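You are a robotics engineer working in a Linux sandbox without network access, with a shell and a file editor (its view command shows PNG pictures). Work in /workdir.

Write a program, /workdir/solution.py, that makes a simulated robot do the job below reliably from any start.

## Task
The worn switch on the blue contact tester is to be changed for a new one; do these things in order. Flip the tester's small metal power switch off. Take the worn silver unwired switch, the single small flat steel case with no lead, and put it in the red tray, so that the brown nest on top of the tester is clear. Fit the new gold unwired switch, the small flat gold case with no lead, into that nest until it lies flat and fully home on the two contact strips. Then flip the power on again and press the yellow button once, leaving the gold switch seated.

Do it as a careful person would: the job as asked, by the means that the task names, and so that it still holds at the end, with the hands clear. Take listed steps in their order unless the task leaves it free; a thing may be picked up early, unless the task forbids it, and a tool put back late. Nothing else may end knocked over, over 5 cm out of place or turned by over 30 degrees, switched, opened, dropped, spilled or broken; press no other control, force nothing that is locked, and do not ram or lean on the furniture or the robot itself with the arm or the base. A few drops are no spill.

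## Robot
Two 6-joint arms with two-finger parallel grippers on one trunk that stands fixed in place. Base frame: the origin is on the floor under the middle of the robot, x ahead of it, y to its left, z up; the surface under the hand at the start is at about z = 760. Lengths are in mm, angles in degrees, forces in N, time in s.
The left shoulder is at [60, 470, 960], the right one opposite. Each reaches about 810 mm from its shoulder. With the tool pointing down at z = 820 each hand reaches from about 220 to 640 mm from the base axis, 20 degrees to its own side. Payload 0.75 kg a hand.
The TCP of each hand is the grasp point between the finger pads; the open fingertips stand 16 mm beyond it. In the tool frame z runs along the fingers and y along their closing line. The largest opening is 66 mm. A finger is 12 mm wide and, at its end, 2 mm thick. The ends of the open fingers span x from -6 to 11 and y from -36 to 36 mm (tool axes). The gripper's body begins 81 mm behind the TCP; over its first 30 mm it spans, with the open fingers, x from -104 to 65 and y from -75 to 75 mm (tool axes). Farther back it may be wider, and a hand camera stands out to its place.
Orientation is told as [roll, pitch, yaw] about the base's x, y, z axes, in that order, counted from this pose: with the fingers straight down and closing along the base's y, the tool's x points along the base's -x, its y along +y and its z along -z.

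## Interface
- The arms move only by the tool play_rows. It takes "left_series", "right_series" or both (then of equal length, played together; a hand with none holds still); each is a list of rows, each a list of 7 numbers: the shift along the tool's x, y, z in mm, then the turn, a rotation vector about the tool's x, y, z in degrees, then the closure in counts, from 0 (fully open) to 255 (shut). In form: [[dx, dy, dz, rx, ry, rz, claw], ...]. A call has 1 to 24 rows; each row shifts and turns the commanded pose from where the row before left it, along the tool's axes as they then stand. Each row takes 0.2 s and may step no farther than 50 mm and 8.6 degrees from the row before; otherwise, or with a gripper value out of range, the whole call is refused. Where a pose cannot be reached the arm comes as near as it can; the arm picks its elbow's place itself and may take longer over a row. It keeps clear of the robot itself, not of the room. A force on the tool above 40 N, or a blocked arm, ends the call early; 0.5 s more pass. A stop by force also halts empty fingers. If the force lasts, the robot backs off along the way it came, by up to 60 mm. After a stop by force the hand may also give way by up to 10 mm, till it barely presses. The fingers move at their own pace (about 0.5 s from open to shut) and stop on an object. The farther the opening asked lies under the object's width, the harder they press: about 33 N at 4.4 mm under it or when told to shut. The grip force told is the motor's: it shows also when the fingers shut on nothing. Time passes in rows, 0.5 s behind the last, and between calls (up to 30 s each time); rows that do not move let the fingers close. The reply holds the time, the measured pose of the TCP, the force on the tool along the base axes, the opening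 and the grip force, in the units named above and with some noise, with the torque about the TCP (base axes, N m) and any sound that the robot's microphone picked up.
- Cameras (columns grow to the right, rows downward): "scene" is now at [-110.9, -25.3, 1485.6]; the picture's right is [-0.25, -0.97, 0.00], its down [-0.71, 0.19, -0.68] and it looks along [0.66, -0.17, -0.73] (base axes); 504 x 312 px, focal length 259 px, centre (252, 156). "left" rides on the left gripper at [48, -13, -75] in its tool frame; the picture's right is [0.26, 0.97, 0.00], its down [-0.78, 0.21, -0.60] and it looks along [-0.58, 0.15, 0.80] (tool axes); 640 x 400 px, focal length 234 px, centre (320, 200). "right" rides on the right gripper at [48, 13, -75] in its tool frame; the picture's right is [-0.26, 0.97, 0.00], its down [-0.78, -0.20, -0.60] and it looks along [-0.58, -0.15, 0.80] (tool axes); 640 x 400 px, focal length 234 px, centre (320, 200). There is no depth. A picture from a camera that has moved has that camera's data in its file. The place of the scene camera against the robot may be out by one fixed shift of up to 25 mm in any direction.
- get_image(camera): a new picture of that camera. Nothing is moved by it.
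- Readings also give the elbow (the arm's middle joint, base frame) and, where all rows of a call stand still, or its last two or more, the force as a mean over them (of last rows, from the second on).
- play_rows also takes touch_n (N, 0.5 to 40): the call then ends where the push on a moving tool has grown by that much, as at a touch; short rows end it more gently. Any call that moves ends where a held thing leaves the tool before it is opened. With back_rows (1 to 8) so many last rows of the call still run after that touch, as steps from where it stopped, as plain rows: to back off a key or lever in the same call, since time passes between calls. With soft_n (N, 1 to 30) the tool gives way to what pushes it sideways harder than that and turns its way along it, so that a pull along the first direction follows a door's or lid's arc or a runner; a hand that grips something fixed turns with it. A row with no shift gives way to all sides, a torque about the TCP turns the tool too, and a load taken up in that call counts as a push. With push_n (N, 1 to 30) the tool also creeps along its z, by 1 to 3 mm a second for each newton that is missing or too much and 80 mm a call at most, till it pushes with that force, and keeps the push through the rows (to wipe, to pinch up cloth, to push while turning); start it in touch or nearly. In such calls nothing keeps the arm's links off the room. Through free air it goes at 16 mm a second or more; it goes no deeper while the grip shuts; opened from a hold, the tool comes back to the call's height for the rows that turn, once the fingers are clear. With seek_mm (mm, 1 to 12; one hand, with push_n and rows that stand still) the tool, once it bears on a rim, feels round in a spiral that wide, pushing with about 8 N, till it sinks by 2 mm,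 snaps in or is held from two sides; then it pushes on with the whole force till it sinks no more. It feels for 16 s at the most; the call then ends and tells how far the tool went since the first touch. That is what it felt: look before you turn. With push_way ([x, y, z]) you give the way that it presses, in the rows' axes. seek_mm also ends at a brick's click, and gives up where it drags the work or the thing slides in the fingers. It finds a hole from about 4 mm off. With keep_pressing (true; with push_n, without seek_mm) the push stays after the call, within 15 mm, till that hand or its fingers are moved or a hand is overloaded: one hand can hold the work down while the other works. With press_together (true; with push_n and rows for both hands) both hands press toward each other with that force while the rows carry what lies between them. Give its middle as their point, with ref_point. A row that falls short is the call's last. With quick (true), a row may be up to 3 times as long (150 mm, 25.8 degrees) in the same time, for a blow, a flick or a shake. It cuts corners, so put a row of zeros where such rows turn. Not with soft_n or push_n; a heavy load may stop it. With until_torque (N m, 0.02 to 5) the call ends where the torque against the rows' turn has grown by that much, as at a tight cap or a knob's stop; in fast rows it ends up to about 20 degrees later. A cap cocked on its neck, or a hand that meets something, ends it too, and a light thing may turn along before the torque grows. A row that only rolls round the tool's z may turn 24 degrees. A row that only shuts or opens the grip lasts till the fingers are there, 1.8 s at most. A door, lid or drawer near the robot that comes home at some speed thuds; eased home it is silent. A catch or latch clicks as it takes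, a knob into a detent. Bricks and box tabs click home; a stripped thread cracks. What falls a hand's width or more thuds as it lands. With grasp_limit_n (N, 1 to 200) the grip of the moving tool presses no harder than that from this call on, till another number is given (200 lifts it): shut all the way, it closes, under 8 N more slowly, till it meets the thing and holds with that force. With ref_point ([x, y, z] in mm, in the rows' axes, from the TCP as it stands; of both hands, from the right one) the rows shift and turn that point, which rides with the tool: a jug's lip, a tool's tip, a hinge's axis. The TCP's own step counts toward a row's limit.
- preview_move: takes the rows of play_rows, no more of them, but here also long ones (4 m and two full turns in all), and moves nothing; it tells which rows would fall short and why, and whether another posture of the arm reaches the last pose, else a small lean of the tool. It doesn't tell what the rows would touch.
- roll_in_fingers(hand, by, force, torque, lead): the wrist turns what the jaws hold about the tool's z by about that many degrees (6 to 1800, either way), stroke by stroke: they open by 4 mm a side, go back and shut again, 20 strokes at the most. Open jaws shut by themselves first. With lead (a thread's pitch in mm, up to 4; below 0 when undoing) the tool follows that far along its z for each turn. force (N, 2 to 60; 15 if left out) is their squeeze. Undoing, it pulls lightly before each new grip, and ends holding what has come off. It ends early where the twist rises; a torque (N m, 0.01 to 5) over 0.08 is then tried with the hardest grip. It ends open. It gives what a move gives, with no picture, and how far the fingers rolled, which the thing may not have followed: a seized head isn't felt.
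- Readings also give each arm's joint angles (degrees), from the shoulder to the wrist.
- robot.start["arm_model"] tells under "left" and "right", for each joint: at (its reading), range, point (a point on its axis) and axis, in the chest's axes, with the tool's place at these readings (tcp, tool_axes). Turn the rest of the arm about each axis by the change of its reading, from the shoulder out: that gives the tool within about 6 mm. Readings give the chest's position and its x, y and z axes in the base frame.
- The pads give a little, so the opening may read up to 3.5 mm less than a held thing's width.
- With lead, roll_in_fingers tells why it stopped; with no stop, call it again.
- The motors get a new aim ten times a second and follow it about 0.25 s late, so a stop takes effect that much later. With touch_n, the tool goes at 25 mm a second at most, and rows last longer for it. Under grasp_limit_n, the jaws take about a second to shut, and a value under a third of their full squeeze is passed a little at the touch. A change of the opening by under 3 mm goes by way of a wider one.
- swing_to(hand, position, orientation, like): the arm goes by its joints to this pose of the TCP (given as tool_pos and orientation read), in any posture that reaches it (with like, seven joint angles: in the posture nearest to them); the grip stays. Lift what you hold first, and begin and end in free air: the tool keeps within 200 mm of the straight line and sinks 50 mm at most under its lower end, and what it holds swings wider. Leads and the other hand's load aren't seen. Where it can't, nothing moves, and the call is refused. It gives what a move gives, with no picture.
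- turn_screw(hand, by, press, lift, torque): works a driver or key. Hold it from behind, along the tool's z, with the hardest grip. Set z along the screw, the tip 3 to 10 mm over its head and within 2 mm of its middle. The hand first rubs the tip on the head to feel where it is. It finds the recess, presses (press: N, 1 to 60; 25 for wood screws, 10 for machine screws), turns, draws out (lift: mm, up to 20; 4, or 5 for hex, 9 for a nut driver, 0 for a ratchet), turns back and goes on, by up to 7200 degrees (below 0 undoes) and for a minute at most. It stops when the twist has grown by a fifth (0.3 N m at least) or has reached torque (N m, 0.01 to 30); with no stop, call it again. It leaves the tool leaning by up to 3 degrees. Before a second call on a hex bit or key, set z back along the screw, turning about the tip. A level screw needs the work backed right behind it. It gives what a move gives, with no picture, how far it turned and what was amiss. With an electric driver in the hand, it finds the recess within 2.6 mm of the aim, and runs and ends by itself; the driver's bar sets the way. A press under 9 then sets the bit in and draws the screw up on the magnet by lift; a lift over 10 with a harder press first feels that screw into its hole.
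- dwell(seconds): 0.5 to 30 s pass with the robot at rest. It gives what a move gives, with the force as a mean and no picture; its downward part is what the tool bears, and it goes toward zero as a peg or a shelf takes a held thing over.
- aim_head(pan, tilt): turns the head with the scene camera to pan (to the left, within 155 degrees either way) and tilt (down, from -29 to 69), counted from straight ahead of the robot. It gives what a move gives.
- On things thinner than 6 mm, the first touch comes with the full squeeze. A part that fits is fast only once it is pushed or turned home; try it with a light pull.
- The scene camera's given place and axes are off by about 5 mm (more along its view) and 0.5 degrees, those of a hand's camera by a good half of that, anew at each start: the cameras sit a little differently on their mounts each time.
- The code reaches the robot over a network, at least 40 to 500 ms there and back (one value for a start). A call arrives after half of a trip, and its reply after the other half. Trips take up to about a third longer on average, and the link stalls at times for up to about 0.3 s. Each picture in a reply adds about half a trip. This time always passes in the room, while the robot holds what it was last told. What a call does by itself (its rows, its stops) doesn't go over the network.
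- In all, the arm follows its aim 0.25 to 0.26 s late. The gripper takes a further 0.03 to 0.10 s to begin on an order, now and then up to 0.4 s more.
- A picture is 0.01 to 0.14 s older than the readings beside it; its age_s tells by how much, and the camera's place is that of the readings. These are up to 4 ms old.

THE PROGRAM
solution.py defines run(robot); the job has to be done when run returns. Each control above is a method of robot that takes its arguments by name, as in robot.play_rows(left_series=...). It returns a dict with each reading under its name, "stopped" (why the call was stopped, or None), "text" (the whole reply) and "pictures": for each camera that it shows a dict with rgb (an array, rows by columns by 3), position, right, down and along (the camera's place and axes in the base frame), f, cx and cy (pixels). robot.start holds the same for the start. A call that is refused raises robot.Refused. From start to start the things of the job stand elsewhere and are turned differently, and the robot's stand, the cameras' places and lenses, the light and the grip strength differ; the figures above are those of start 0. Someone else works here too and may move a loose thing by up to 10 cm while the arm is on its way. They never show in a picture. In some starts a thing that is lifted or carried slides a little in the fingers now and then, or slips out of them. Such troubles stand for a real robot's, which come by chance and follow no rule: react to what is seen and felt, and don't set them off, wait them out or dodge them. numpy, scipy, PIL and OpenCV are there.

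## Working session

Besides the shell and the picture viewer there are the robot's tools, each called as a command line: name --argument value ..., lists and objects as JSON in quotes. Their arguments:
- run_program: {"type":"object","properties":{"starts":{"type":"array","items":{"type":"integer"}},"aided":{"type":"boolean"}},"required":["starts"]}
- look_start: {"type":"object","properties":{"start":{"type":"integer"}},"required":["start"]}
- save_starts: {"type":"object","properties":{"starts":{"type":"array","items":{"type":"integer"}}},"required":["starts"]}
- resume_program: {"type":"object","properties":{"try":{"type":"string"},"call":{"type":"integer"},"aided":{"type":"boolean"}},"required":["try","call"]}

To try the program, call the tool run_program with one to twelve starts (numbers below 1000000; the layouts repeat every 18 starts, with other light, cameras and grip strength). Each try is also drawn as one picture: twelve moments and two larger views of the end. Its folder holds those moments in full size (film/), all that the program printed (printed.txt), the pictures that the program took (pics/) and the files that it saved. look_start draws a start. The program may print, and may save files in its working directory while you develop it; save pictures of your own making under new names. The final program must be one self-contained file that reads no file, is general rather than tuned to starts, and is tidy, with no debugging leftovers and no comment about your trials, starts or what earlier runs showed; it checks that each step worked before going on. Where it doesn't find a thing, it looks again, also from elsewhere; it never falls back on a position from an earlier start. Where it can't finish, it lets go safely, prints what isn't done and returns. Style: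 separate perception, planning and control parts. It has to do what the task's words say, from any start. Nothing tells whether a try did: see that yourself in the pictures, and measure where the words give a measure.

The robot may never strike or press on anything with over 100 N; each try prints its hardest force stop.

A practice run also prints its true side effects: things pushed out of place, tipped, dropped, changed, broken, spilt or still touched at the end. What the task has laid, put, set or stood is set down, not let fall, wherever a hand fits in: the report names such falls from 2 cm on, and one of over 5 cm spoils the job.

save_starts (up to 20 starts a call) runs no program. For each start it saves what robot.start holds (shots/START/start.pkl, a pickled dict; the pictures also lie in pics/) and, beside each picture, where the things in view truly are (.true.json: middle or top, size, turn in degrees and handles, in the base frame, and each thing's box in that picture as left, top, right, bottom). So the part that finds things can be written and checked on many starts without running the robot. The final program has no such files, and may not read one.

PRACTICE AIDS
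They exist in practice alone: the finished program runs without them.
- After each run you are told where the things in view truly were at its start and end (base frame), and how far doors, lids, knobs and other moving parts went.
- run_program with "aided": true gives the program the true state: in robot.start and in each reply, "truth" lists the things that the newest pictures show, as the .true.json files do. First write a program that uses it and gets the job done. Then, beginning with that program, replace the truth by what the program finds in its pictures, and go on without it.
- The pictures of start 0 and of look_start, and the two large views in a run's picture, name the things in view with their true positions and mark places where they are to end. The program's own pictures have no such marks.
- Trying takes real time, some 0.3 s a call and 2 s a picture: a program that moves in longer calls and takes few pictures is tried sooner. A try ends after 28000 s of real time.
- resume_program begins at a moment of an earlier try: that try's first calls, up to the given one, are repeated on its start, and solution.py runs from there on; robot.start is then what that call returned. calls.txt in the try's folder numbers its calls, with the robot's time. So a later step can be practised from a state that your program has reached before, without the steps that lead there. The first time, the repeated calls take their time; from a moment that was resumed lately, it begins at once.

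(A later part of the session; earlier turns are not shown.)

run_program --starts '[12,13,15,17,3,8]' --aided true

```text
start 12: the program ran to its end; ended at 121 s after 79 calls; force stops 0; side effects: none; picture: runs/037_start12/film.png
truly, at the start (base frame, mm): tester power switch middle [501.0, 7.0, 839.0], turned to 18.0 degrees (shut -18.0, open 18.0); unwired switch middle [500.0, 115.0, 836.0], turned -90.0 degrees; red parts tray top [320.0, -120.0, 763.0], turned -90.0 degrees; unwired switch middle [340.0, 100.0, 764.0], turned -90.0 degrees; tester nest top [500.0, 132.0, 830.0], turned -90.0 degrees; test button middle [497.0, 60.0, 827.0], slid to -0.0 (shut 0.0, open 4.0); parts tray middle [320.0, -120.0, 780.0], turned -90.0 degrees; heat dial middle [514.0, -231.0, 845.0], turned to 0.0 degrees (shut 0.0, open 180.0); wired switch middle [314.0, 449.0, 843.0], turned -47.0 degrees; switch bunch middle [536.0, 382.0, 805.0], turned -90.0 degrees; switch bunch middle [473.0, 430.0, 789.0], turned -90.0 degrees; white sleeve bunch middle [475.0, 458.0, 822.0], turned -87.0 degrees; white sleeve bunch middle [540.0, 429.0, 828.0], turned -91.0 degrees; switch bunch middle [464.0, 509.0, 821.0], turned -90.0 degrees; wired switch middle [327.0, 500.0, 805.0], turned -159.0 degrees; wired switch middle [346.0, 544.0, 858.0], turned -72.0 degrees
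truly, at the end (base frame, mm): unwired switch middle [355.0, -177.0, 768.0], turned -35.0 degrees; red parts tray top [322.0, -120.0, 763.0], turned -90.0 degrees; unwired switch middle [340.0, 100.0, 764.0], turned -90.0 degrees; tester nest top [500.0, 132.0, 830.0], turned -90.0 degrees; wired switch middle [346.0, 544.0, 858.0], turned -72.0 degrees; wired switch middle [328.0, 596.0, 870.0], turned -100.0 degrees; white sleeve bunch middle [475.0, 458.0, 822.0], turned -87.0 degrees; wired switch middle [401.0, 566.0, 858.0], turned -91.0 degrees; switch bunch middle [464.0, 509.0, 821.0], turned -90.0 degrees; cooling fan switch middle [510.0, -286.0, 852.0], turned to -18.0 degrees (shut -18.0, open 18.0); switch bunch middle [473.0, 430.0, 789.0], turned -90.0 degrees; wired switch middle [386.0, 598.0, 857.0], turned -75.0 degrees; heat dial middle [514.0, -231.0, 845.0], turned to 0.0 degrees (shut 0.0, open 180.0); steel case middle [283.0, 563.0, 764.0], turned -106.0 degrees; white sleeve bunch middle [540.0, 429.0, 828.0], turned -91.0 degrees; switch bunch middle [536.0, 382.0, 805.0], turned -90.0 degrees
truly, parts that move: tester power switch turns from -18 (shut) to 18 (open) degrees: 18 at the start, 18 to 18 on the way, 18 at the end; test button slides from 0 (shut) to 4 (open) mm: -0 at the start, -0 to -0 on the way, -0 at the end; heat dial turns from 0 (shut) to 180 (open) degrees: 0 at the start, 0 to 0 on the way, 0 at the end; cooling fan switch turns from -18 (shut) to 18 (open) degrees: -18 at the start, -18 to -18 on the way, -18 at the end
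ok looks 14-18 tray[1. 2. 0.] PRINT inf inf PRINT
TROUBLE the silver switch lies where the fingers do not fit in looks None-20 tray[ 322. -120.  -90.] 54 LAY_I 52 PRINT inf inf PRINT inf inf

start 13: the program ran to its end; ended at 314 s after 194 calls; force stops 0; side effects: none; picture: runs/037_start13/film.png
truly, at the start (base frame, mm): unwired switch middle [500.0, 215.0, 836.0], turned -90.0 degrees; red parts tray top [359.0, -132.0, 763.0], turned -82.0 degrees; unwired switch middle [376.0, 145.0, 764.0], turned 113.0 degrees; tester nest top [500.0, 232.0, 830.0], turned -90.0 degrees; test button middle [497.0, 160.0, 827.0], slid to -0.0 (shut 0.0, open 4.0); parts tray middle [359.0, -132.0, 780.0], turned -82.0 degrees; heat dial middle [514.0, -131.0, 845.0], turned to 0.0 degrees (shut 0.0, open 180.0); cooling fan switch middle [510.0, -186.0, 852.0], turned to -18.0 degrees (shut -18.0, open 18.0); wired switch middle [314.0, 549.0, 843.0], turned -47.0 degrees; switch bunch middle [536.0, 482.0, 805.0], turned -90.0 degrees; switch bunch middle [473.0, 530.0, 789.0], turned -90.0 degrees; white sleeve bunch middle [475.0, 558.0, 822.0], turned -87.0 degrees; white sleeve bunch middle [540.0, 529.0, 828.0], turned -91.0 degrees; switch bunch middle [463.0, 609.0, 821.0], turned -90.0 degrees; wired switch middle [327.0, 600.0, 805.0], turned -159.0 degrees; wired switch middle [346.0, 644.0, 858.0], turned -72.0 degrees
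truly, at the end (base frame, mm): tester power switch middle [501.0, 107.0, 839.0], turned to 18.0 degrees (shut -18.0, open 18.0); unwired switch middle [407.0, -173.0, 768.0], turned 171.0 degrees; red parts tray top [366.0, -123.0, 763.0], turned -82.0 degrees; unwired switch middle [376.0, 145.0, 764.0], turned 113.0 degrees; tester nest top [500.0, 232.0, 830.0], turned -90.0 degrees; test button middle [497.0, 160.0, 827.0], slid to -0.0 (shut 0.0, open 4.0); wired switch middle [314.0, 549.0, 843.0], turned -47.0 degrees; cooling fan switch middle [510.0, -186.0, 852.0], turned to -18.0 degrees (shut -18.0, open 18.0); wired switch middle [346.0, 644.0, 858.0], turned -72.0 degrees; white sleeve bunch middle [475.0, 558.0, 822.0], turned -87.0 degrees; switch bunch middle [473.0, 530.0, 789.0], turned -90.0 degrees; switch bunch middle [463.0, 609.0, 821.0], turned -90.0 degrees; parts tray middle [366.0, -123.0, 780.0], turned -82.0 degrees; switch bunch middle [536.0, 482.0, 805.0], turned -90.0 degrees; wired switch middle [401.0, 666.0, 858.0], turned -91.0 degrees; wired switch middle [328.0, 696.0, 870.0], turned -100.0 degrees
truly, parts that move: test button slides from 0 (shut) to 4 (open) mm: -0 at the start, -0 to -0 on the way, -0 at the end; heat dial turns from 0 (shut) to 180 (open) degrees: 0 at the start, 0 to 0 on the way, 0 at the end; cooling fan switch turns from -18 (shut) to 18 (open) degrees: -18 at the start, -18 to -18 on the way, -18 at the end; tester power switch turns from -18 (shut) to 18 (open) degrees: 18 at the start, 18 to 18 on the way, 18 at the end
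ok looks 18-31 tray[5. 6. 0.] PRINT TOPPL 570 LAY_A TOPPL 25 LAY_I
ok looks 34-38 tray[2. 3. 0.] PRINT inf inf PRINT
TROUBLE the silver switch lies where the fingers do not fit in looks None-40 tray[ 366. -123.  -82.] 6 LAY_A 15 LAY_I 5 PRINT TOPPL 570 LAY_A TOPPL 25 LAY_I 5 PRINT inf inf PRINT inf inf

start 15: the program ran to its end; ended at 954 s after 490 calls; force stops 0; side effects: none; picture: runs/037_start15/film.png
truly, at the start (base frame, mm): unwired switch middle [550.0, 65.0, 836.0], turned -90.0 degrees; red parts tray top [370.0, -170.0, 763.0], turned -90.0 degrees; unwired switch middle [390.0, 50.0, 764.0], turned -90.0 degrees; tester nest top [550.0, 82.0, 830.0], turned -90.0 degrees; test button middle [547.0, 10.0, 827.0], slid to -0.0 (shut 0.0, open 4.0); wired switch middle [364.0, 399.0, 843.0], turned -47.0 degrees; parts tray middle [370.0, -170.0, 780.0], turned -90.0 degrees; wired switch middle [377.0, 450.0, 805.0], turned -159.0 degrees; switch bunch middle [523.0, 380.0, 789.0], turned -90.0 degrees; steel case middle [317.0, 431.0, 764.0], turned -110.0 degrees
truly, at the end (base frame, mm): tester power switch middle [551.0, -43.0, 839.0], turned to 18.0 degrees (shut -18.0, open 18.0); unwired switch middle [350.0, -110.0, 768.0], turned 94.0 degrees; red parts tray top [375.0, -161.0, 763.0], turned -89.0 degrees; unwired switch middle [390.0, 50.0, 764.0], turned -90.0 degrees; tester nest top [550.0, 82.0, 830.0], turned -90.0 degrees; test button middle [547.0, 10.0, 827.0], slid to -0.0 (shut 0.0, open 4.0); wired switch middle [364.0, 399.0, 843.0], turned -47.0 degrees; wired switch middle [396.0, 494.0, 858.0], turned -72.0 degrees; wired switch middle [378.0, 546.0, 870.0], turned -100.0 degrees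; steel case middle [317.0, 431.0, 764.0], turned -110.0 degrees; wired switch middle [451.0, 516.0, 858.0], turned -91.0 degrees; wired switch middle [360.0, 513.0, 789.0], turned -81.0 degrees; wired switch middle [436.0, 548.0, 857.0], turned -75.0 degrees; white sleeve bunch middle [525.0, 408.0, 822.0], turned -87.0 degrees; cooling fan switch middle [560.0, -336.0, 852.0], turned to -18.0 degrees (shut -18.0, open 18.0); switch bunch middle [514.0, 459.0, 821.0], turned -90.0 degrees
truly, parts that move: test button slides from 0 (shut) to 4 (open) mm: -0 at the start, -0 to -0 on the way, -0 at the end; heat dial turns from 0 (shut) to 180 (open) degrees: 0 at the start, 0 to 0 on the way, 0 at the end; tester power switch turns from -18 (shut) to 18 (open) degrees: 18 at the start, 18 to 18 on the way, 18 at the end; cooling fan switch turns from -18 (shut) to 18 (open) degrees: -18 at the start, -18 to -18 on the way, -18 at the end
ok looks 21-41 tray[5. 3. 0.] PRINT 685 PRINT 725 PRINT 516 LAY_A 6 LAY_I
ok looks 44-58 tray[1. 1. 1.] PRINT 243 PRINT 283 LAY_A 6 LAY_I
ok looks 61-81 tray[0. 1. 0.] PRINT 782 PRINT 762 PRINT 802 PRINT TOPPL inf PRINT
TROUBLE the silver switch lies where the fingers do not fit in looks None-144 tray[ 375. -161.  -89.] 52 LAY_A 6 LAY_I 4 PRINT 685 PRINT 725 PRINT 516 LAY_A 6 LAY_I 4 PRINT 243 PRINT 283 LAY_A 6 LAY_I 4 PRINT 782 PRINT 762 PRINT 802 PRINT TOPPL inf PRINT 782 PRINT 822 PRINT 802 PRINT 932 PRINT TOPPL inf TOPPL inf 972 PRINT TOPPL inf inf

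start 17: the program ran to its end; ended at 679 s after 376 calls; force stops 0; side effects: none; picture: runs/037_start17/film.png
truly, at the start (base frame, mm): tester power switch middle [501.0, -93.0, 839.0], turned to 18.0 degrees (shut -18.0, open 18.0); unwired switch middle [495.0, 33.0, 835.0], turned 8.0 degrees; red parts tray top [353.0, -190.0, 763.0], turned 159.0 degrees; unwired switch middle [354.0, 53.0, 764.0], turned -107.0 degrees; tester nest top [500.0, 32.0, 830.0], turned -90.0 degrees; wired switch middle [314.0, 349.0, 843.0], turned -47.0 degrees; parts tray middle [353.0, -190.0, 780.0], turned 159.0 degrees; white sleeve bunch middle [475.0, 358.0, 822.0], turned -87.0 degrees; switch bunch middle [473.0, 330.0, 789.0], turned -90.0 degrees; switch bunch middle [536.0, 282.0, 805.0], turned -90.0 degrees; switch bunch middle [464.0, 409.0, 821.0], turned -90.0 degrees; wired switch middle [327.0, 400.0, 805.0], turned -159.0 degrees; wired switch middle [346.0, 444.0, 858.0], turned -72.0 degrees; heat dial middle [514.0, -331.0, 845.0], turned to 0.0 degrees (shut 0.0, open 180.0); white sleeve bunch middle [540.0, 329.0, 828.0], turned -91.0 degrees; steel case middle [267.0, 381.0, 764.0], turned -110.0 degrees
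truly, at the end (base frame, mm): tester power switch middle [501.0, -93.0, 839.0], turned to 18.0 degrees (shut -18.0, open 18.0); unwired switch middle [422.0, -158.0, 768.0], turned -114.0 degrees; red parts tray top [364.0, -182.0, 763.0], turned 160.0 degrees; unwired switch middle [354.0, 53.0, 764.0], turned -107.0 degrees; tester nest top [500.0, 32.0, 830.0], turned -90.0 degrees; test button middle [497.0, -40.0, 827.0], slid to -0.0 (shut 0.0, open 4.0); wired switch middle [314.0, 349.0, 843.0], turned -47.0 degrees; wired switch middle [346.0, 444.0, 858.0], turned -72.0 degrees; wired switch middle [328.0, 496.0, 870.0], turned -100.0 degrees; wired switch middle [401.0, 466.0, 858.0], turned -91.0 degrees; wired switch middle [386.0, 498.0, 857.0], turned -75.0 degrees; switch bunch middle [464.0, 409.0, 821.0], turned -90.0 degrees; wired switch middle [310.0, 463.0, 789.0], turned -81.0 degrees; white sleeve bunch middle [475.0, 358.0, 822.0], turned -87.0 degrees; steel case middle [267.0, 381.0, 764.0], turned -110.0 degrees; switch lead middle [464.0, 472.0, 845.0]
truly, parts that move: tester power switch turns from -18 (shut) to 18 (open) degrees: 18 at the start, 18 to 18 on the way, 18 at the end; heat dial turns from 0 (shut) to 180 (open) degrees: 0 at the start, 0 to 0 on the way, 0 at the end; test button slides from 0 (shut) to 4 (open) mm: -0 at the start, -0 to -0 on the way, -0 at the end; cooling fan switch turns from -18 (shut) to 18 (open) degrees: -18 at the start, -18 to -18 on the way, -18 at the end
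ok looks 19-32 tray[3. 3. 0.] PRINT 319 LAY_A 6 LAY_I
ok looks 35-53 tray[2. 1. 0.] PRINT 706 LAY_A 7 LAY_I PRINT 29 LAY_I
ok looks 56-72 tray[4. 1. 1.] PRINT TOPPL 524 PRINT inf PRINT
TROUBLE the silver switch lies where the fingers do not fit in looks None-96 tray[ 364. -182.  160.] 43 LAY_A 6 LAY_I 4 PRINT 319 LAY_A 6 LAY_I 4 PRINT 706 LAY_A 7 LAY_I PRINT 29 LAY_I 4 PRINT TOPPL 524 PRINT inf PRINT inf inf

start 3: the program ran to its end; ended at 708 s after 451 calls; force stops 0; side effects: none; picture: runs/037_start3/film.png
truly, at the start (base frame, mm): tester power switch middle [501.0, 107.0, 839.0], turned to 18.0 degrees (shut -18.0, open 18.0); red parts tray top [320.0, -20.0, 763.0], turned -90.0 degrees; unwired switch middle [340.0, 200.0, 764.0], turned -90.0 degrees; tester nest top [500.0, 232.0, 830.0], turned -90.0 degrees; test button middle [497.0, 160.0, 827.0], slid to -0.0 (shut 0.0, open 4.0); parts tray middle [320.0, -20.0, 780.0], turned -90.0 degrees; wired switch middle [314.0, 549.0, 843.0], turned -47.0 degrees; white sleeve bunch middle [475.0, 558.0, 822.0], turned -87.0 degrees; switch bunch middle [473.0, 530.0, 789.0], turned -90.0 degrees; switch bunch middle [536.0, 482.0, 805.0], turned -90.0 degrees; white sleeve bunch middle [540.0, 529.0, 828.0], turned -91.0 degrees; switch bunch middle [463.0, 609.0, 821.0], turned -90.0 degrees; heat dial middle [514.0, -131.0, 845.0], turned to 0.0 degrees (shut 0.0, open 180.0); wired switch middle [346.0, 644.0, 858.0], turned -72.0 degrees; wired switch middle [327.0, 600.0, 805.0], turned -159.0 degrees; cooling fan switch middle [510.0, -186.0, 852.0], turned to -18.0 degrees (shut -18.0, open 18.0)
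truly, at the end (base frame, mm): unwired switch middle [330.0, -24.0, 768.0], turned -28.0 degrees; red parts tray top [331.0, -26.0, 763.0], turned -87.0 degrees; unwired switch middle [340.0, 200.0, 764.0], turned -90.0 degrees; tester nest top [500.0, 232.0, 830.0], turned -90.0 degrees; test button middle [497.0, 160.0, 827.0], slid to -0.0 (shut 0.0, open 4.0); cooling fan switch middle [510.0, -186.0, 852.0], turned to -18.0 degrees (shut -18.0, open 18.0); wired switch middle [346.0, 644.0, 858.0], turned -72.0 degrees; white sleeve bunch middle [475.0, 558.0, 822.0], turned -87.0 degrees; switch bunch middle [473.0, 530.0, 789.0], turned -90.0 degrees; switch bunch middle [463.0, 609.0, 821.0], turned -90.0 degrees; switch bunch middle [536.0, 482.0, 805.0], turned -90.0 degrees; heat dial middle [514.0, -131.0, 845.0], turned to 0.0 degrees (shut 0.0, open 180.0); white sleeve bunch middle [540.0, 529.0, 828.0], turned -91.0 degrees; wired switch middle [401.0, 666.0, 858.0], turned -91.0 degrees; wired switch middle [328.0, 696.0, 870.0], turned -100.0 degrees; wired switch middle [386.0, 698.0, 857.0], turned -75.0 degrees
truly, parts that move: tester power switch turns from -18 (shut) to 18 (open) degrees: 18 at the start, 18 to 18 on the way, 18 at the end; test button slides from 0 (shut) to 4 (open) mm: -0 at the start, -0 to -0 on the way, -0 at the end; heat dial turns from 0 (shut) to 180 (open) degrees: 0 at the start, 0 to 0 on the way, 0 at the end; cooling fan switch turns from -18 (shut) to 18 (open) degrees: -18 at the start, -18 to -18 on the way, -18 at the end
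ok looks 14-40 tray[-1.  4.  1.] PRINT 479 PRINT 523 PRINT TOPPL 466 LAY_A TOPPL 19 LAY_I
ok looks 43-56 tray[2. 0. 0.] PRINT 703 LAY_A 19 LAY_I
ok looks 59-79 tray[ 4. -2. -1.] PRINT 374 PRINT 322 LAY_A 18 LAY_I
ok looks 82-103 tray[ 6. -8.  3.] PRINT 859 PRINT 739 LAY_A 19 LAY_I

start 8: the program ran to its end; ended at 654 s after 394 calls; force stops 0; side effects: unwired switch was let fall 4 cm into its place; picture: runs/037_start8/film.png
truly, at the start (base frame, mm): tester power switch middle [551.0, -43.0, 839.0], turned to 18.0 degrees (shut -18.0, open 18.0); unwired switch middle [554.0, 70.0, 836.0], turned -45.0 degrees; red parts tray top [418.0, -228.0, 763.0], turned 160.0 degrees; unwired switch middle [369.0, -80.0, 764.0], turned 137.0 degrees; tester nest top [550.0, 82.0, 830.0], turned -90.0 degrees; test button middle [547.0, 10.0, 827.0], slid to -0.0 (shut 0.0, open 4.0); parts tray middle [418.0, -228.0, 780.0], turned 160.0 degrees; wired switch middle [364.0, 399.0, 843.0], turned -47.0 degrees; heat dial middle [564.0, -281.0, 845.0], turned to 0.0 degrees (shut 0.0, open 180.0)
truly, at the end (base frame, mm): tester power switch middle [551.0, -43.0, 839.0], turned to 18.0 degrees (shut -18.0, open 18.0); unwired switch middle [369.0, -218.0, 768.0], turned -73.0 degrees; red parts tray top [421.0, -230.0, 763.0], turned 164.0 degrees; unwired switch middle [369.0, -80.0, 764.0], turned 137.0 degrees; tester nest top [550.0, 82.0, 830.0], turned -90.0 degrees; test button middle [547.0, 10.0, 827.0], slid to -0.0 (shut 0.0, open 4.0); wired switch middle [364.0, 399.0, 843.0], turned -47.0 degrees; wired switch middle [396.0, 494.0, 858.0], turned -72.0 degrees; wired switch middle [378.0, 546.0, 870.0], turned -100.0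 degrees; wired switch middle [451.0, 516.0, 858.0], turned -91.0 degrees; steel case middle [317.0, 431.0, 764.0], turned -110.0 degrees; wired switch middle [436.0, 548.0, 857.0], turned -75.0 degrees; wired switch middle [360.0, 513.0, 789.0], turned -81.0 degrees; white sleeve bunch middle [525.0, 408.0, 822.0], turned -87.0 degrees; switch bunch middle [513.0, 459.0, 821.0], turned -90.0 degrees; steel case middle [333.0, 513.0, 764.0], turned -106.0 degrees
truly, parts that move: tester power switch turns from -18 (shut) to 18 (open) degrees: 18 at the start, 18 to 18 on the way, 18 at the end; test button slides from 0 (shut) to 4 (open) mm: -0 at the start, -0 to -0 on the way, -0 at the end; heat dial turns from 0 (shut) to 180 (open) degrees: 0 at the start, 0 to 0 on the way, 0 at the end; cooling fan switch turns from -18 (shut) to 18 (open) degrees: -18 at the start, -18 to -18 on the way, -18 at the end
ok looks 18-25 tray[2. 1. 1.] PRINT 497 LAY_I
ok looks 28-40 tray[ 1. -3.  3.] PRINT 846 LAY_A 8 LAY_I
TROUBLE the silver switch was not found looks 43-119 tray[0. 0. 0.] PRINT 327 PRINT 390 PRINT 430 PRINT 470 PRINT 509 PRINT 549 PRINT
```

```bash
cd /workdir && t=runs/037_start8/trace.txt; n=$(grep -n '^DROP' $t | tail -1 | cut -d: -f1); tail -n +$n $t | grep -v '   move' | grep -v '  correct \[' | cut -c1-210 | head -120
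```

```text
DROP [56.1  1.2  0. ] 7.006797403495389
PRINT silver switch: dropped; looking again
UNBURDEN
LET_GO
  leads [[-177.0, -297.0]]
LOCATE silver
  grip 66 r tip[-225.2 -278.3   45.1] h0 l0 w65.7
 look#43 r tip[-225.4 -278.2   45.3] h0 l0 w65.7
  true [-181. -300.  -68.] y-73 t0 [-181. -162.  -72.] y137 t0 [-129. -312.  -56.] y164 t0
  tray [-126.9 -310.3  -72. ] y164.8 t0.0
  cases 763 | [-181.7 -163.5  -69. ] y137.5 t0.0 q1.97 gold  | [-180.2 -298.7  -69. ] y106.1 t0.0 q1.72 silver 
  odd [-178.9 -300.   -62. ] y77.9 t0.0
  grip 66 r tip[-172.2 -282.2   44.4] h0 l0 w65.7
 look#44 r tip[-172.1 -282.    44.5] h0 l0 w65.7
  true [-181. -300.  -68.] y-73 t0 [-181. -162.  -72.] y137 t0 [-129. -312.  -56.] y164 t0
  tray [-129.3 -309.9  -72. ] y164.8 t0.0
  cases 763 | [-180.  -298.1  -69. ] y106.8 t0.0 q2.23 silver 
FOUND [-180.  -298.1  -69. ] y106.8 t0.0 q2.23 silver
 look#45 r tip[-172.  -281.9   44.6] h0 l0 w65.7
  tray [-127.8 -310.6  -72. ] y164.8 t0.0
PLAN 327 ('right', 170, 24, 'skew', -30) handover
PICK
  grip 48 r tip[-171.3 -282.    45. ] h0 l0 w47.7
 look#46 r tip[-177.  -298.   -37.7] h170 l24 w47.7
PRINT silver switch: the case was not seen there; looking again
UNBURDEN
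LET_GO
  leads [[-177.0, -297.0], [-180.0, -298.0]]
LOCATE silver
  grip 66 r tip[-225.7 -280.7   45.1] h-0 l1 w65.7
 look#47 r tip[-225.8 -280.4   45. ] h-0 l1 w65.7
  true [-181. -300.  -68.] y-73 t0 [-181. -162.  -72.] y137 t0 [-129. -312.  -56.] y164 t0
  tray [-127.3 -311.6  -72. ] y164.8 t0.0
  cases 763 | [-181.5 -163.6  -69. ] y136.2 t0.0 q1.95 gold 
  odd [-178.4 -299.6  -62. ] y80.1 t0.0
  grip 66 r tip[-229.1 -280.7   44.7] h0 l1 w65.7
 look#48 r tip[-229.4 -280.6   44.5] h0 l1 w65.7
  true [-181. -300.  -68.] y-73 t0 [-181. -162.  -72.] y137 t0 [-129. -312.  -56.] y164 t0
  tray [-128.6 -310.9  -72. ] y164.8 t0.0
  cases 763 | [-180.3 -298.6  -69. ] y106.4 t0.0 q1.63 silver 
  odd [-178.6 -299.6  -62. ] y78.6 t0.0
  grip 66 r tip[-172.6 -307.7   45.5] h30 l1 w65.7
 look#49 r tip[-172.4 -308.2   45.6] h30 l1 w65.7
  true [-181. -300.  -68.] y-73 t0 [-181. -162.  -72.] y137 t0 [-129. -312.  -56.] y164 t0
  tray [-127.6 -310.5  -72. ] y164.8 t0.0
  cases 763 | [-180.5 -297.2  -69. ] y106.3 t0.0 q2.12 silver 
FOUND [-180.5 -297.2  -69. ] y106.3 t0.0 q2.12 silver
 look#50 r tip[-172.3 -308.2   45.6] h30 l1 w65.7
  tray [-126.6 -310.1  -72. ] y164.8 t0.0
PLAN 390 ('right', 170, 16, 'skew', -30) handover
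PICK
  grip 48 r tip[-172.2 -307.6   45.7] h30 l1 w47.7
 look#51 r tip[-177.8 -297.2  -39.3] h170 l16 w47.7
PRINT silver switch: the case was not seen there; looking again
UNBURDEN
LET_GO
  leads [[-177.0, -297.0], [-181.0, -297.0], [-180.0, -298.0]]
LOCATE silver
  grip 66 r tip[-225.2 -280.2   43.8] h0 l1 w65.7
 look#52 r tip[-225.4 -279.7   44.4] h0 l1 w65.7
  true [-181. -300.  -68.] y-73 t0 [-181. -162.  -72.] y137 t0 [-129. -312.  -56.] y164 t0
  tray [-126.1 -311.2  -72. ] y164.8 t0.0
  cases 763 | [-179.9 -298.4  -69. ] y105.9 t0.0 q1.67 silver 
  odd [-178.7 -299.6  -62. ] y78.3 t0.0
  grip 66 r tip[-228.7 -280.1   43.5] h-0 l0 w65.7
 look#53 r tip[-229.3 -279.7   43.5] h-0 l0 w65.7
  true [-181. -300.  -68.] y-73 t0 [-181. -162.  -72.] y137 t0 [-129. -312.  -56.] y164 t0
  tray [-125.6 -312.2  -72. ] y164.8 t0.0
  cases 763 | [-180.2 -298.5  -69. ] y105.7 t0.0 q1.66 silver 
  odd [-178.8 -299.6  -62. ] y75.6 t0.0
  grip 66 r tip[-174.  -307.5   43.7] h30 l0 w65.7
 look#54 r tip[-173.7 -308.    44. ] h30 l0 w65.7
  true [-181. -300.  -68.] y-73 t0 [-181. -162.  -72.] y137 t0 [-129. -312.  -56.] y164 t0
  tray [-128.5 -310.8  -72. ] y164.8 t0.0
  cases 763 | [-180.5 -297.6  -69. ] y106.0 t0.0 q2.04 silver 
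NOVELTIES []
  grip 66 r tip[-266.5 -245.6   44.9] h-45 l0 w65.7
 look#55 r tip[-265.9 -244.    44.9] h-45 l0 w65.7
  true [-181. -300.  -68.] y-73 t0 [-181. -162.  -72.] y137 t0 [-129. -312.  -56.] y164 t0
  tray [-128.5 -310.9  -72. ] y164.8 t0.0
  odd [-175.7 -302.5  -62. ] y81.4 t0.0
  grip 66 r tip[-198.7 -230.9   42.7] h44 l0 w65.7
 look#56 r tip[-197.9 -231.8   42.7] h44 l0 w65.7
  true [-181. -300.  -68.] y-73 t0 [-181. -162.  -72.] y137 t0 [-129. -312.  -56.] y164 t0
  tray [-127.9 -309.5  -72. ] y164.8 t0.0
  cases 760 | [-181.5 -161.4  -72. ] y136.6 t0.0 q2.05 gold  | [-180.1 -298.4  -72. ] y106.3 t0.0 q2.03 silver 
  grip 66 r tip[-212.1 -370.    43.2] h0 l0 w65.7
 look#57 r tip[-212.2 -369.7   43.3] h0 l0 w65.7
  true [-181. -300.  -68.] y-73 t0 [-181. -162.  -72.] y137 t0 [-129. -312.  -56.] y164 t0
  tray [-126.6 -309.2  -72. ] y164.8 t0.0
  cases 760 | [-178.2 -296.8  -72. ] y105.9 t0.0 q2.11 silver 
FOUND [-179.4 -297.7  -69. ] y105.9 t0.0 q2.11 silver
 look#58 r tip[-212.2 -369.9   43.3] h0 l0 w65.7
  tray [-125.7 -311.4  -72. ] y164.8 t0.0
PLAN 430 ('right', 169, 16, 'skew', -30) handover
PICK
  grip 48 r tip[-212.3 -370.4   43.1] h-0 l0 w47.7
 look#59 r tip[-175.  -298.7  -38.2] h169 l16 w47.7
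PRINT silver switch: the case was not seen there; looking again
UNBURDEN
LET_GO
  leads [[-177.0, -297.0], [-179.0, -298.0], [-181.0, -297.0], [-180.0, -298.0]]
LOCATE silver
  grip 66 r tip[-226.  -280.8   43.8] h-0 l1 w65.7
 look#60 r tip[-225.9 -280.5   43.8] h-0 l1 w65.7
  true [-181. -300.  -68.] y-73 t0 [-181. -162.  -72.] y137 t0 [-129. -312.  -56.] y164 t0
  tray [-125.3 -312.4  -72. ] y164.8 t0.0
  cases 763 | [-181.5 -163.6  -69. ] y136.3 t0.0 q1.98 gold  | [-180.  -298.6  -69. ] y106.3 t0.0 q1.69 silver 
  odd [-178.4 -299.7  -62. ] y78.6 t0.0
  grip 66 r tip[-228.5 -280.9   44.5] h-0 l0 w65.7
 look#61 r tip[-228.6 -280.7   44.7] h-0 l0 w65.7
  true [-181. -300.  -68.] y-73 t0 [-181. -162.  -72.] y137 t0 [-129. -312.  -56.] y164 t0
  tray [-128.7 -312.4  -72. ] y164.8 t0.0
  cases 763 | [-180.1 -298.4  -69. ] y105.9 t0.0 q1.73 silver 
  odd [-178.5 -299.9  -62. ] y82.6 t0.0
  grip 66 r tip[-172.4 -308.8   45.1] h30 l0 w65.7
 look#62 r tip[-172.2 -309.4   45.3] h30 l0 w65.7
  true [-181. -300.  -68.] y-73 t0 [-181. -162.  -72.] y137 t0 [-129. -312.  -56.] y164 t0
  tray [-127.6 -312.   -72. ] y164.8 t0.0
  cases 763 | [-180.7 -297.5  -69. ] y106.4 t0.0 q2.15 silver 
```

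```bash
cd /workdir && for s in 15 17 3 13; do echo == $s; grep -E '^(PRINT|PLAN |DROP)' runs/037_start$s/trace.txt | cut -c1-120; done
```

```text
== 15
PLAN 52 ('left', -2, 32, 'skew', 0) handover
PLAN 6 ('right', 0, 0, 'skew', 0) direct
PLAN 4 ('right', 31, 0, 'skew', 0) direct
DROP [-33.  -38.4   0. ] 0.644718797283812
PRINT silver switch: dropped; looking again
PLAN 685 ('right', 8, 8, 'skew', -30) handover
PRINT silver switch: the case was not seen there; looking again
PLAN 725 ('right', 8, 8, 'skew', -30) handover
PRINT silver switch: the case was not seen there; looking again
PLAN 516 ('right', -7, 16, 'skew', -45) handover
PLAN 6 ('right', 46, 0, 'skew', 0) direct
PLAN 4 ('right', 29, 0, 'skew', 0) direct
DROP [-52.8  -6.7   0. ] 0.5861898946772306
PRINT silver switch: dropped; looking again
PLAN 243 ('right', -87, 24, 'skew', 15) handover
PRINT silver switch: the case was not seen there; looking again
PLAN 283 ('right', -87, 24, 'skew', 15) handover
PLAN 6 ('right', -1, 0, 'skew', 0) direct
PLAN 4 ('right', 29, 0, 'skew', 0) direct
DROP [54.9 25.4  0. ] 0.5182661764015742
PRINT silver switch: dropped; looking again
PLAN 782 ('right', 120, 32, 'skew', 30) handover
PRINT silver switch: the case was not seen there; looking again
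PLAN 762 ('right', 121, 24, 'skew', 30) handover
PRINT silver switch: the case was not seen there; looking again
PLAN 802 ('right', 122, 24, 'skew', 30) handover
PRINT silver switch: the case was not seen there; looking again
PLAN inf None direct
PRINT silver switch: it fell into place, and no hand fits in to set it anew
PLAN 782 ('right', 121, 32, 'skew', 30) handover
PRINT silver switch: the case was not seen there; looking again
PLAN 822 ('right', 122, 32, 'skew', 30) handover
PRINT silver switch: the case was not seen there; looking again
PLAN 802 ('right', 122, 24, 'skew', 30) handover
PRINT silver switch: the case was not seen there; looking again
PLAN 932 ('right', 121, 32, 'skew', 30) handover
PRINT silver switch: the case was not seen there; looking again
PLAN inf None direct
PLAN inf None direct
PLAN 972 ('right', 122, 32, 'skew', 30) handover
PRINT silver switch: the case was not seen there; looking again
PLAN inf None direct
PLAN inf None direct
== 17
PLAN 43 ('left', 1, 24, 'skew', 0) handover
PLAN 6 ('right', -1, 0, 'skew', 0) direct
PLAN 4 ('right', 32, 0, 'skew', 0) direct
DROP [ 21.5 -35.8   0. ] 0.5673008700061623
PRINT silver switch: dropped; looking again
PLAN 319 ('right', -104, 16, 'skew', 30) handover
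PLAN 6 ('right', -3, 0, 'skew', 0) direct
PLAN 4 ('right', 30, 0, 'skew', 0) direct
DROP [-26.  -39.9   0. ] 0.8247209360039237
PRINT silver switch: dropped; looking again
PLAN 706 ('right', -104, 8, 'skew', 30) handover
PLAN 7 ('right', 64, 0, 'skew', 0) direct
PRINT silver switch: the case slipped from the fingers; looking again
PLAN 29 ('right', -62, 16, 'skew', 0) direct
PLAN 4 ('right', 32, 0, 'skew', 0) direct
DROP [43.7 40.7  0. ] 0.8515986007230549
PRINT silver switch: dropped; looking again
PLAN 524 ('right', 57, 32, 'skew', 0) handover
PRINT silver switch: the fingers did not close on the case; looking again
PLAN inf None direct
PRINT silver switch: it fell into place, and no hand fits in to set it anew
PLAN inf None direct
PLAN inf None direct
== 3
PLAN 9 ('left', -1, 8, 'skew', 0) direct
PLAN 7 ('right', 30, 0, 'skew', 0) direct
DROP [50.8  3.2  0. ] 0.5477323401923763
PRINT silver switch: dropped; looking again
PLAN 479 ('right', 97, 32, 'skew', -30) handover
PRINT silver switch: the case was not seen there; looking again
PLAN 523 ('right', 82, 24, 'skew', -45) handover
PRINT silver switch: the case was not seen there; looking again
PLAN 466 ('left', -97, 8, 'skew', 0) handover
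PLAN 19 ('left', -90, 8, 'skew', 0) direct
PLAN 9 ('left', -29, 8, 'skew', 0) direct
DROP [-34.6 -38.4   0. ] 7.782939542827615
PRINT silver switch: dropped; looking again
PLAN 703 ('left', -18, 24, 'skew', 30) handover
PLAN 19 ('left', -90, 8, 'skew', 0) direct
PLAN 9 ('left', -31, 8, 'skew', 0) direct
DROP [ 8.1 34.3  0. ] 7.916383272779346
PRINT silver switch: dropped; looking again
PLAN 374 ('left', -164, 24, 'skew', -30) handover
PRINT silver switch: the case was not seen there; looking again
PLAN 322 ('left', -151, 32, 'skew', -15) handover
PLAN 18 ('left', -89, 8, 'skew', 0) direct
PLAN 10 ('right', -30, 0, 'skew', 0) direct
DROP [-56.5 -21.8   0. ] 0.3991288873019383
PRINT silver switch: dropped; looking again
PLAN 859 ('left', -64, 32, 'skew', -30) handover
PRINT silver switch: the case was not seen there; looking again
PLAN 739 ('left', -93, 16, 'skew', 30) handover
PLAN 19 ('left', -89, 8, 'skew', 0) direct
== 13
PLAN 6 ('left', 1, 0, 'skew', 0) handover
PLAN 15 ('right', -1, 8, 'skew', 0) direct
PLAN 5 ('right', 28, 0, 'skew', 0) direct
DROP [-56.1 -20.6   0. ] 1.7126558915100862
PRINT silver switch: dropped; looking again
PLAN 570 ('right', 106, 16, 'skew', -15) handover
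PLAN 25 ('right', 89, 16, 'skew', 0) direct
PLAN 5 ('right', 30, 0, 'skew', 0) direct
DROP [-49.4 -34.3   0. ] 1.0842485737760634
PRINT silver switch: dropped; looking again
PLAN inf None direct
PLAN inf None direct
PRINT silver switch: it fell into place, and no hand fits in to set it anew
PLAN inf None direct
PLAN inf None direct
```

```bash
cd /workdir && cat dev/m2.py; for s in 15 3; do grep -B3 'not seen there' runs/037_start$s/trace.txt | grep -E 'look#|cases' | cut -c1-170; echo; done; python3 dev/m2.py runs/037_start8 46,51,59,44 1 2
```

```text
import pickle,numpy as np,cv2,sys
L=pickle.load(open(sys.argv[1]+'/log.pkl','rb'))
idx=[int(a) for a in sys.argv[2].split(',')]; sc=float(sys.argv[3]); nc=int(sys.argv[4])
ims=[]
for i in idx:
    im=np.ascontiguousarray(L[i]['rgb'][::-1,::-1,::-1]); im=cv2.resize(im,None,fx=sc,fy=sc,interpolation=cv2.INTER_AREA if sc<1 else cv2.INTER_CUBIC)
    cv2.putText(im,str(i),(5,20),0,0.7,(0,255,255),2); ims.append(im)
while len(ims)%nc: ims.append(ims[0]*0)
cv2.imwrite('dev/a.png',np.vstack([np.hstack(ims[i:i+nc]) for i in range(0,len(ims),nc)]))
 look#24 r tip[-137.  -275.   -53.4] h8 l8 w48.1
  cases 763 | [-138.5 -274.4  -69. ] y129.9 t0.0 q2.23 silver crowded
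 look#28 r tip[-138.9 -275.   -56.6] h8 l8 w48.1
  cases 763 | [-138.2 -274.3  -69. ] y129.5 t0.0 q2.25 silver crowded
  cases 763 | [-171.6 -300.9  -69. ] y77.4 t0.0 q1.88 gold 
 look#47 r tip[-173.2 -301.   -51.9] h-89 l24 w48.1
 look#63 r tip[-201.6 -188.6  -31.4] h120 l33 w47.9
 look#67 r tip[-199.  -190.3  -33.7] h121 l24 w47.9
 look#73 r tip[-201.1 -192.5  -37.4] h122 l24 w47.9
 look#82 r tip[-200.6 -191.1  -35.2] h121 l32 w48.1
 look#85 r tip[-201.1 -192.3  -33.3] h122 l33 w47.9
 look#90 r tip[-201.5 -192.2  -35.5] h122 l24 w47.9
 look#98 r tip[-201.1 -187.9  -33.2] h122 l33 w47.9
 look#121 r tip[-202.9 -188.7  -36.5] h122 l32 w47.9

 look#17 r tip[-185.6 -193.8  -33.4] h97 l33 w48.1
 look#23 r tip[-183.4 -197.8  -38.3] h82 l24 w48.1
  cases 763 | [-218.5 -248.9  -69. ] y47.4 t0.0 q2.00 silver 
 look#63 l tip[-219.4 -248.9  -57.3] h-164 l24 w47.9
 look#86 l tip[-158.  -302.8  -44.8] h-64 l31 w47.9
```

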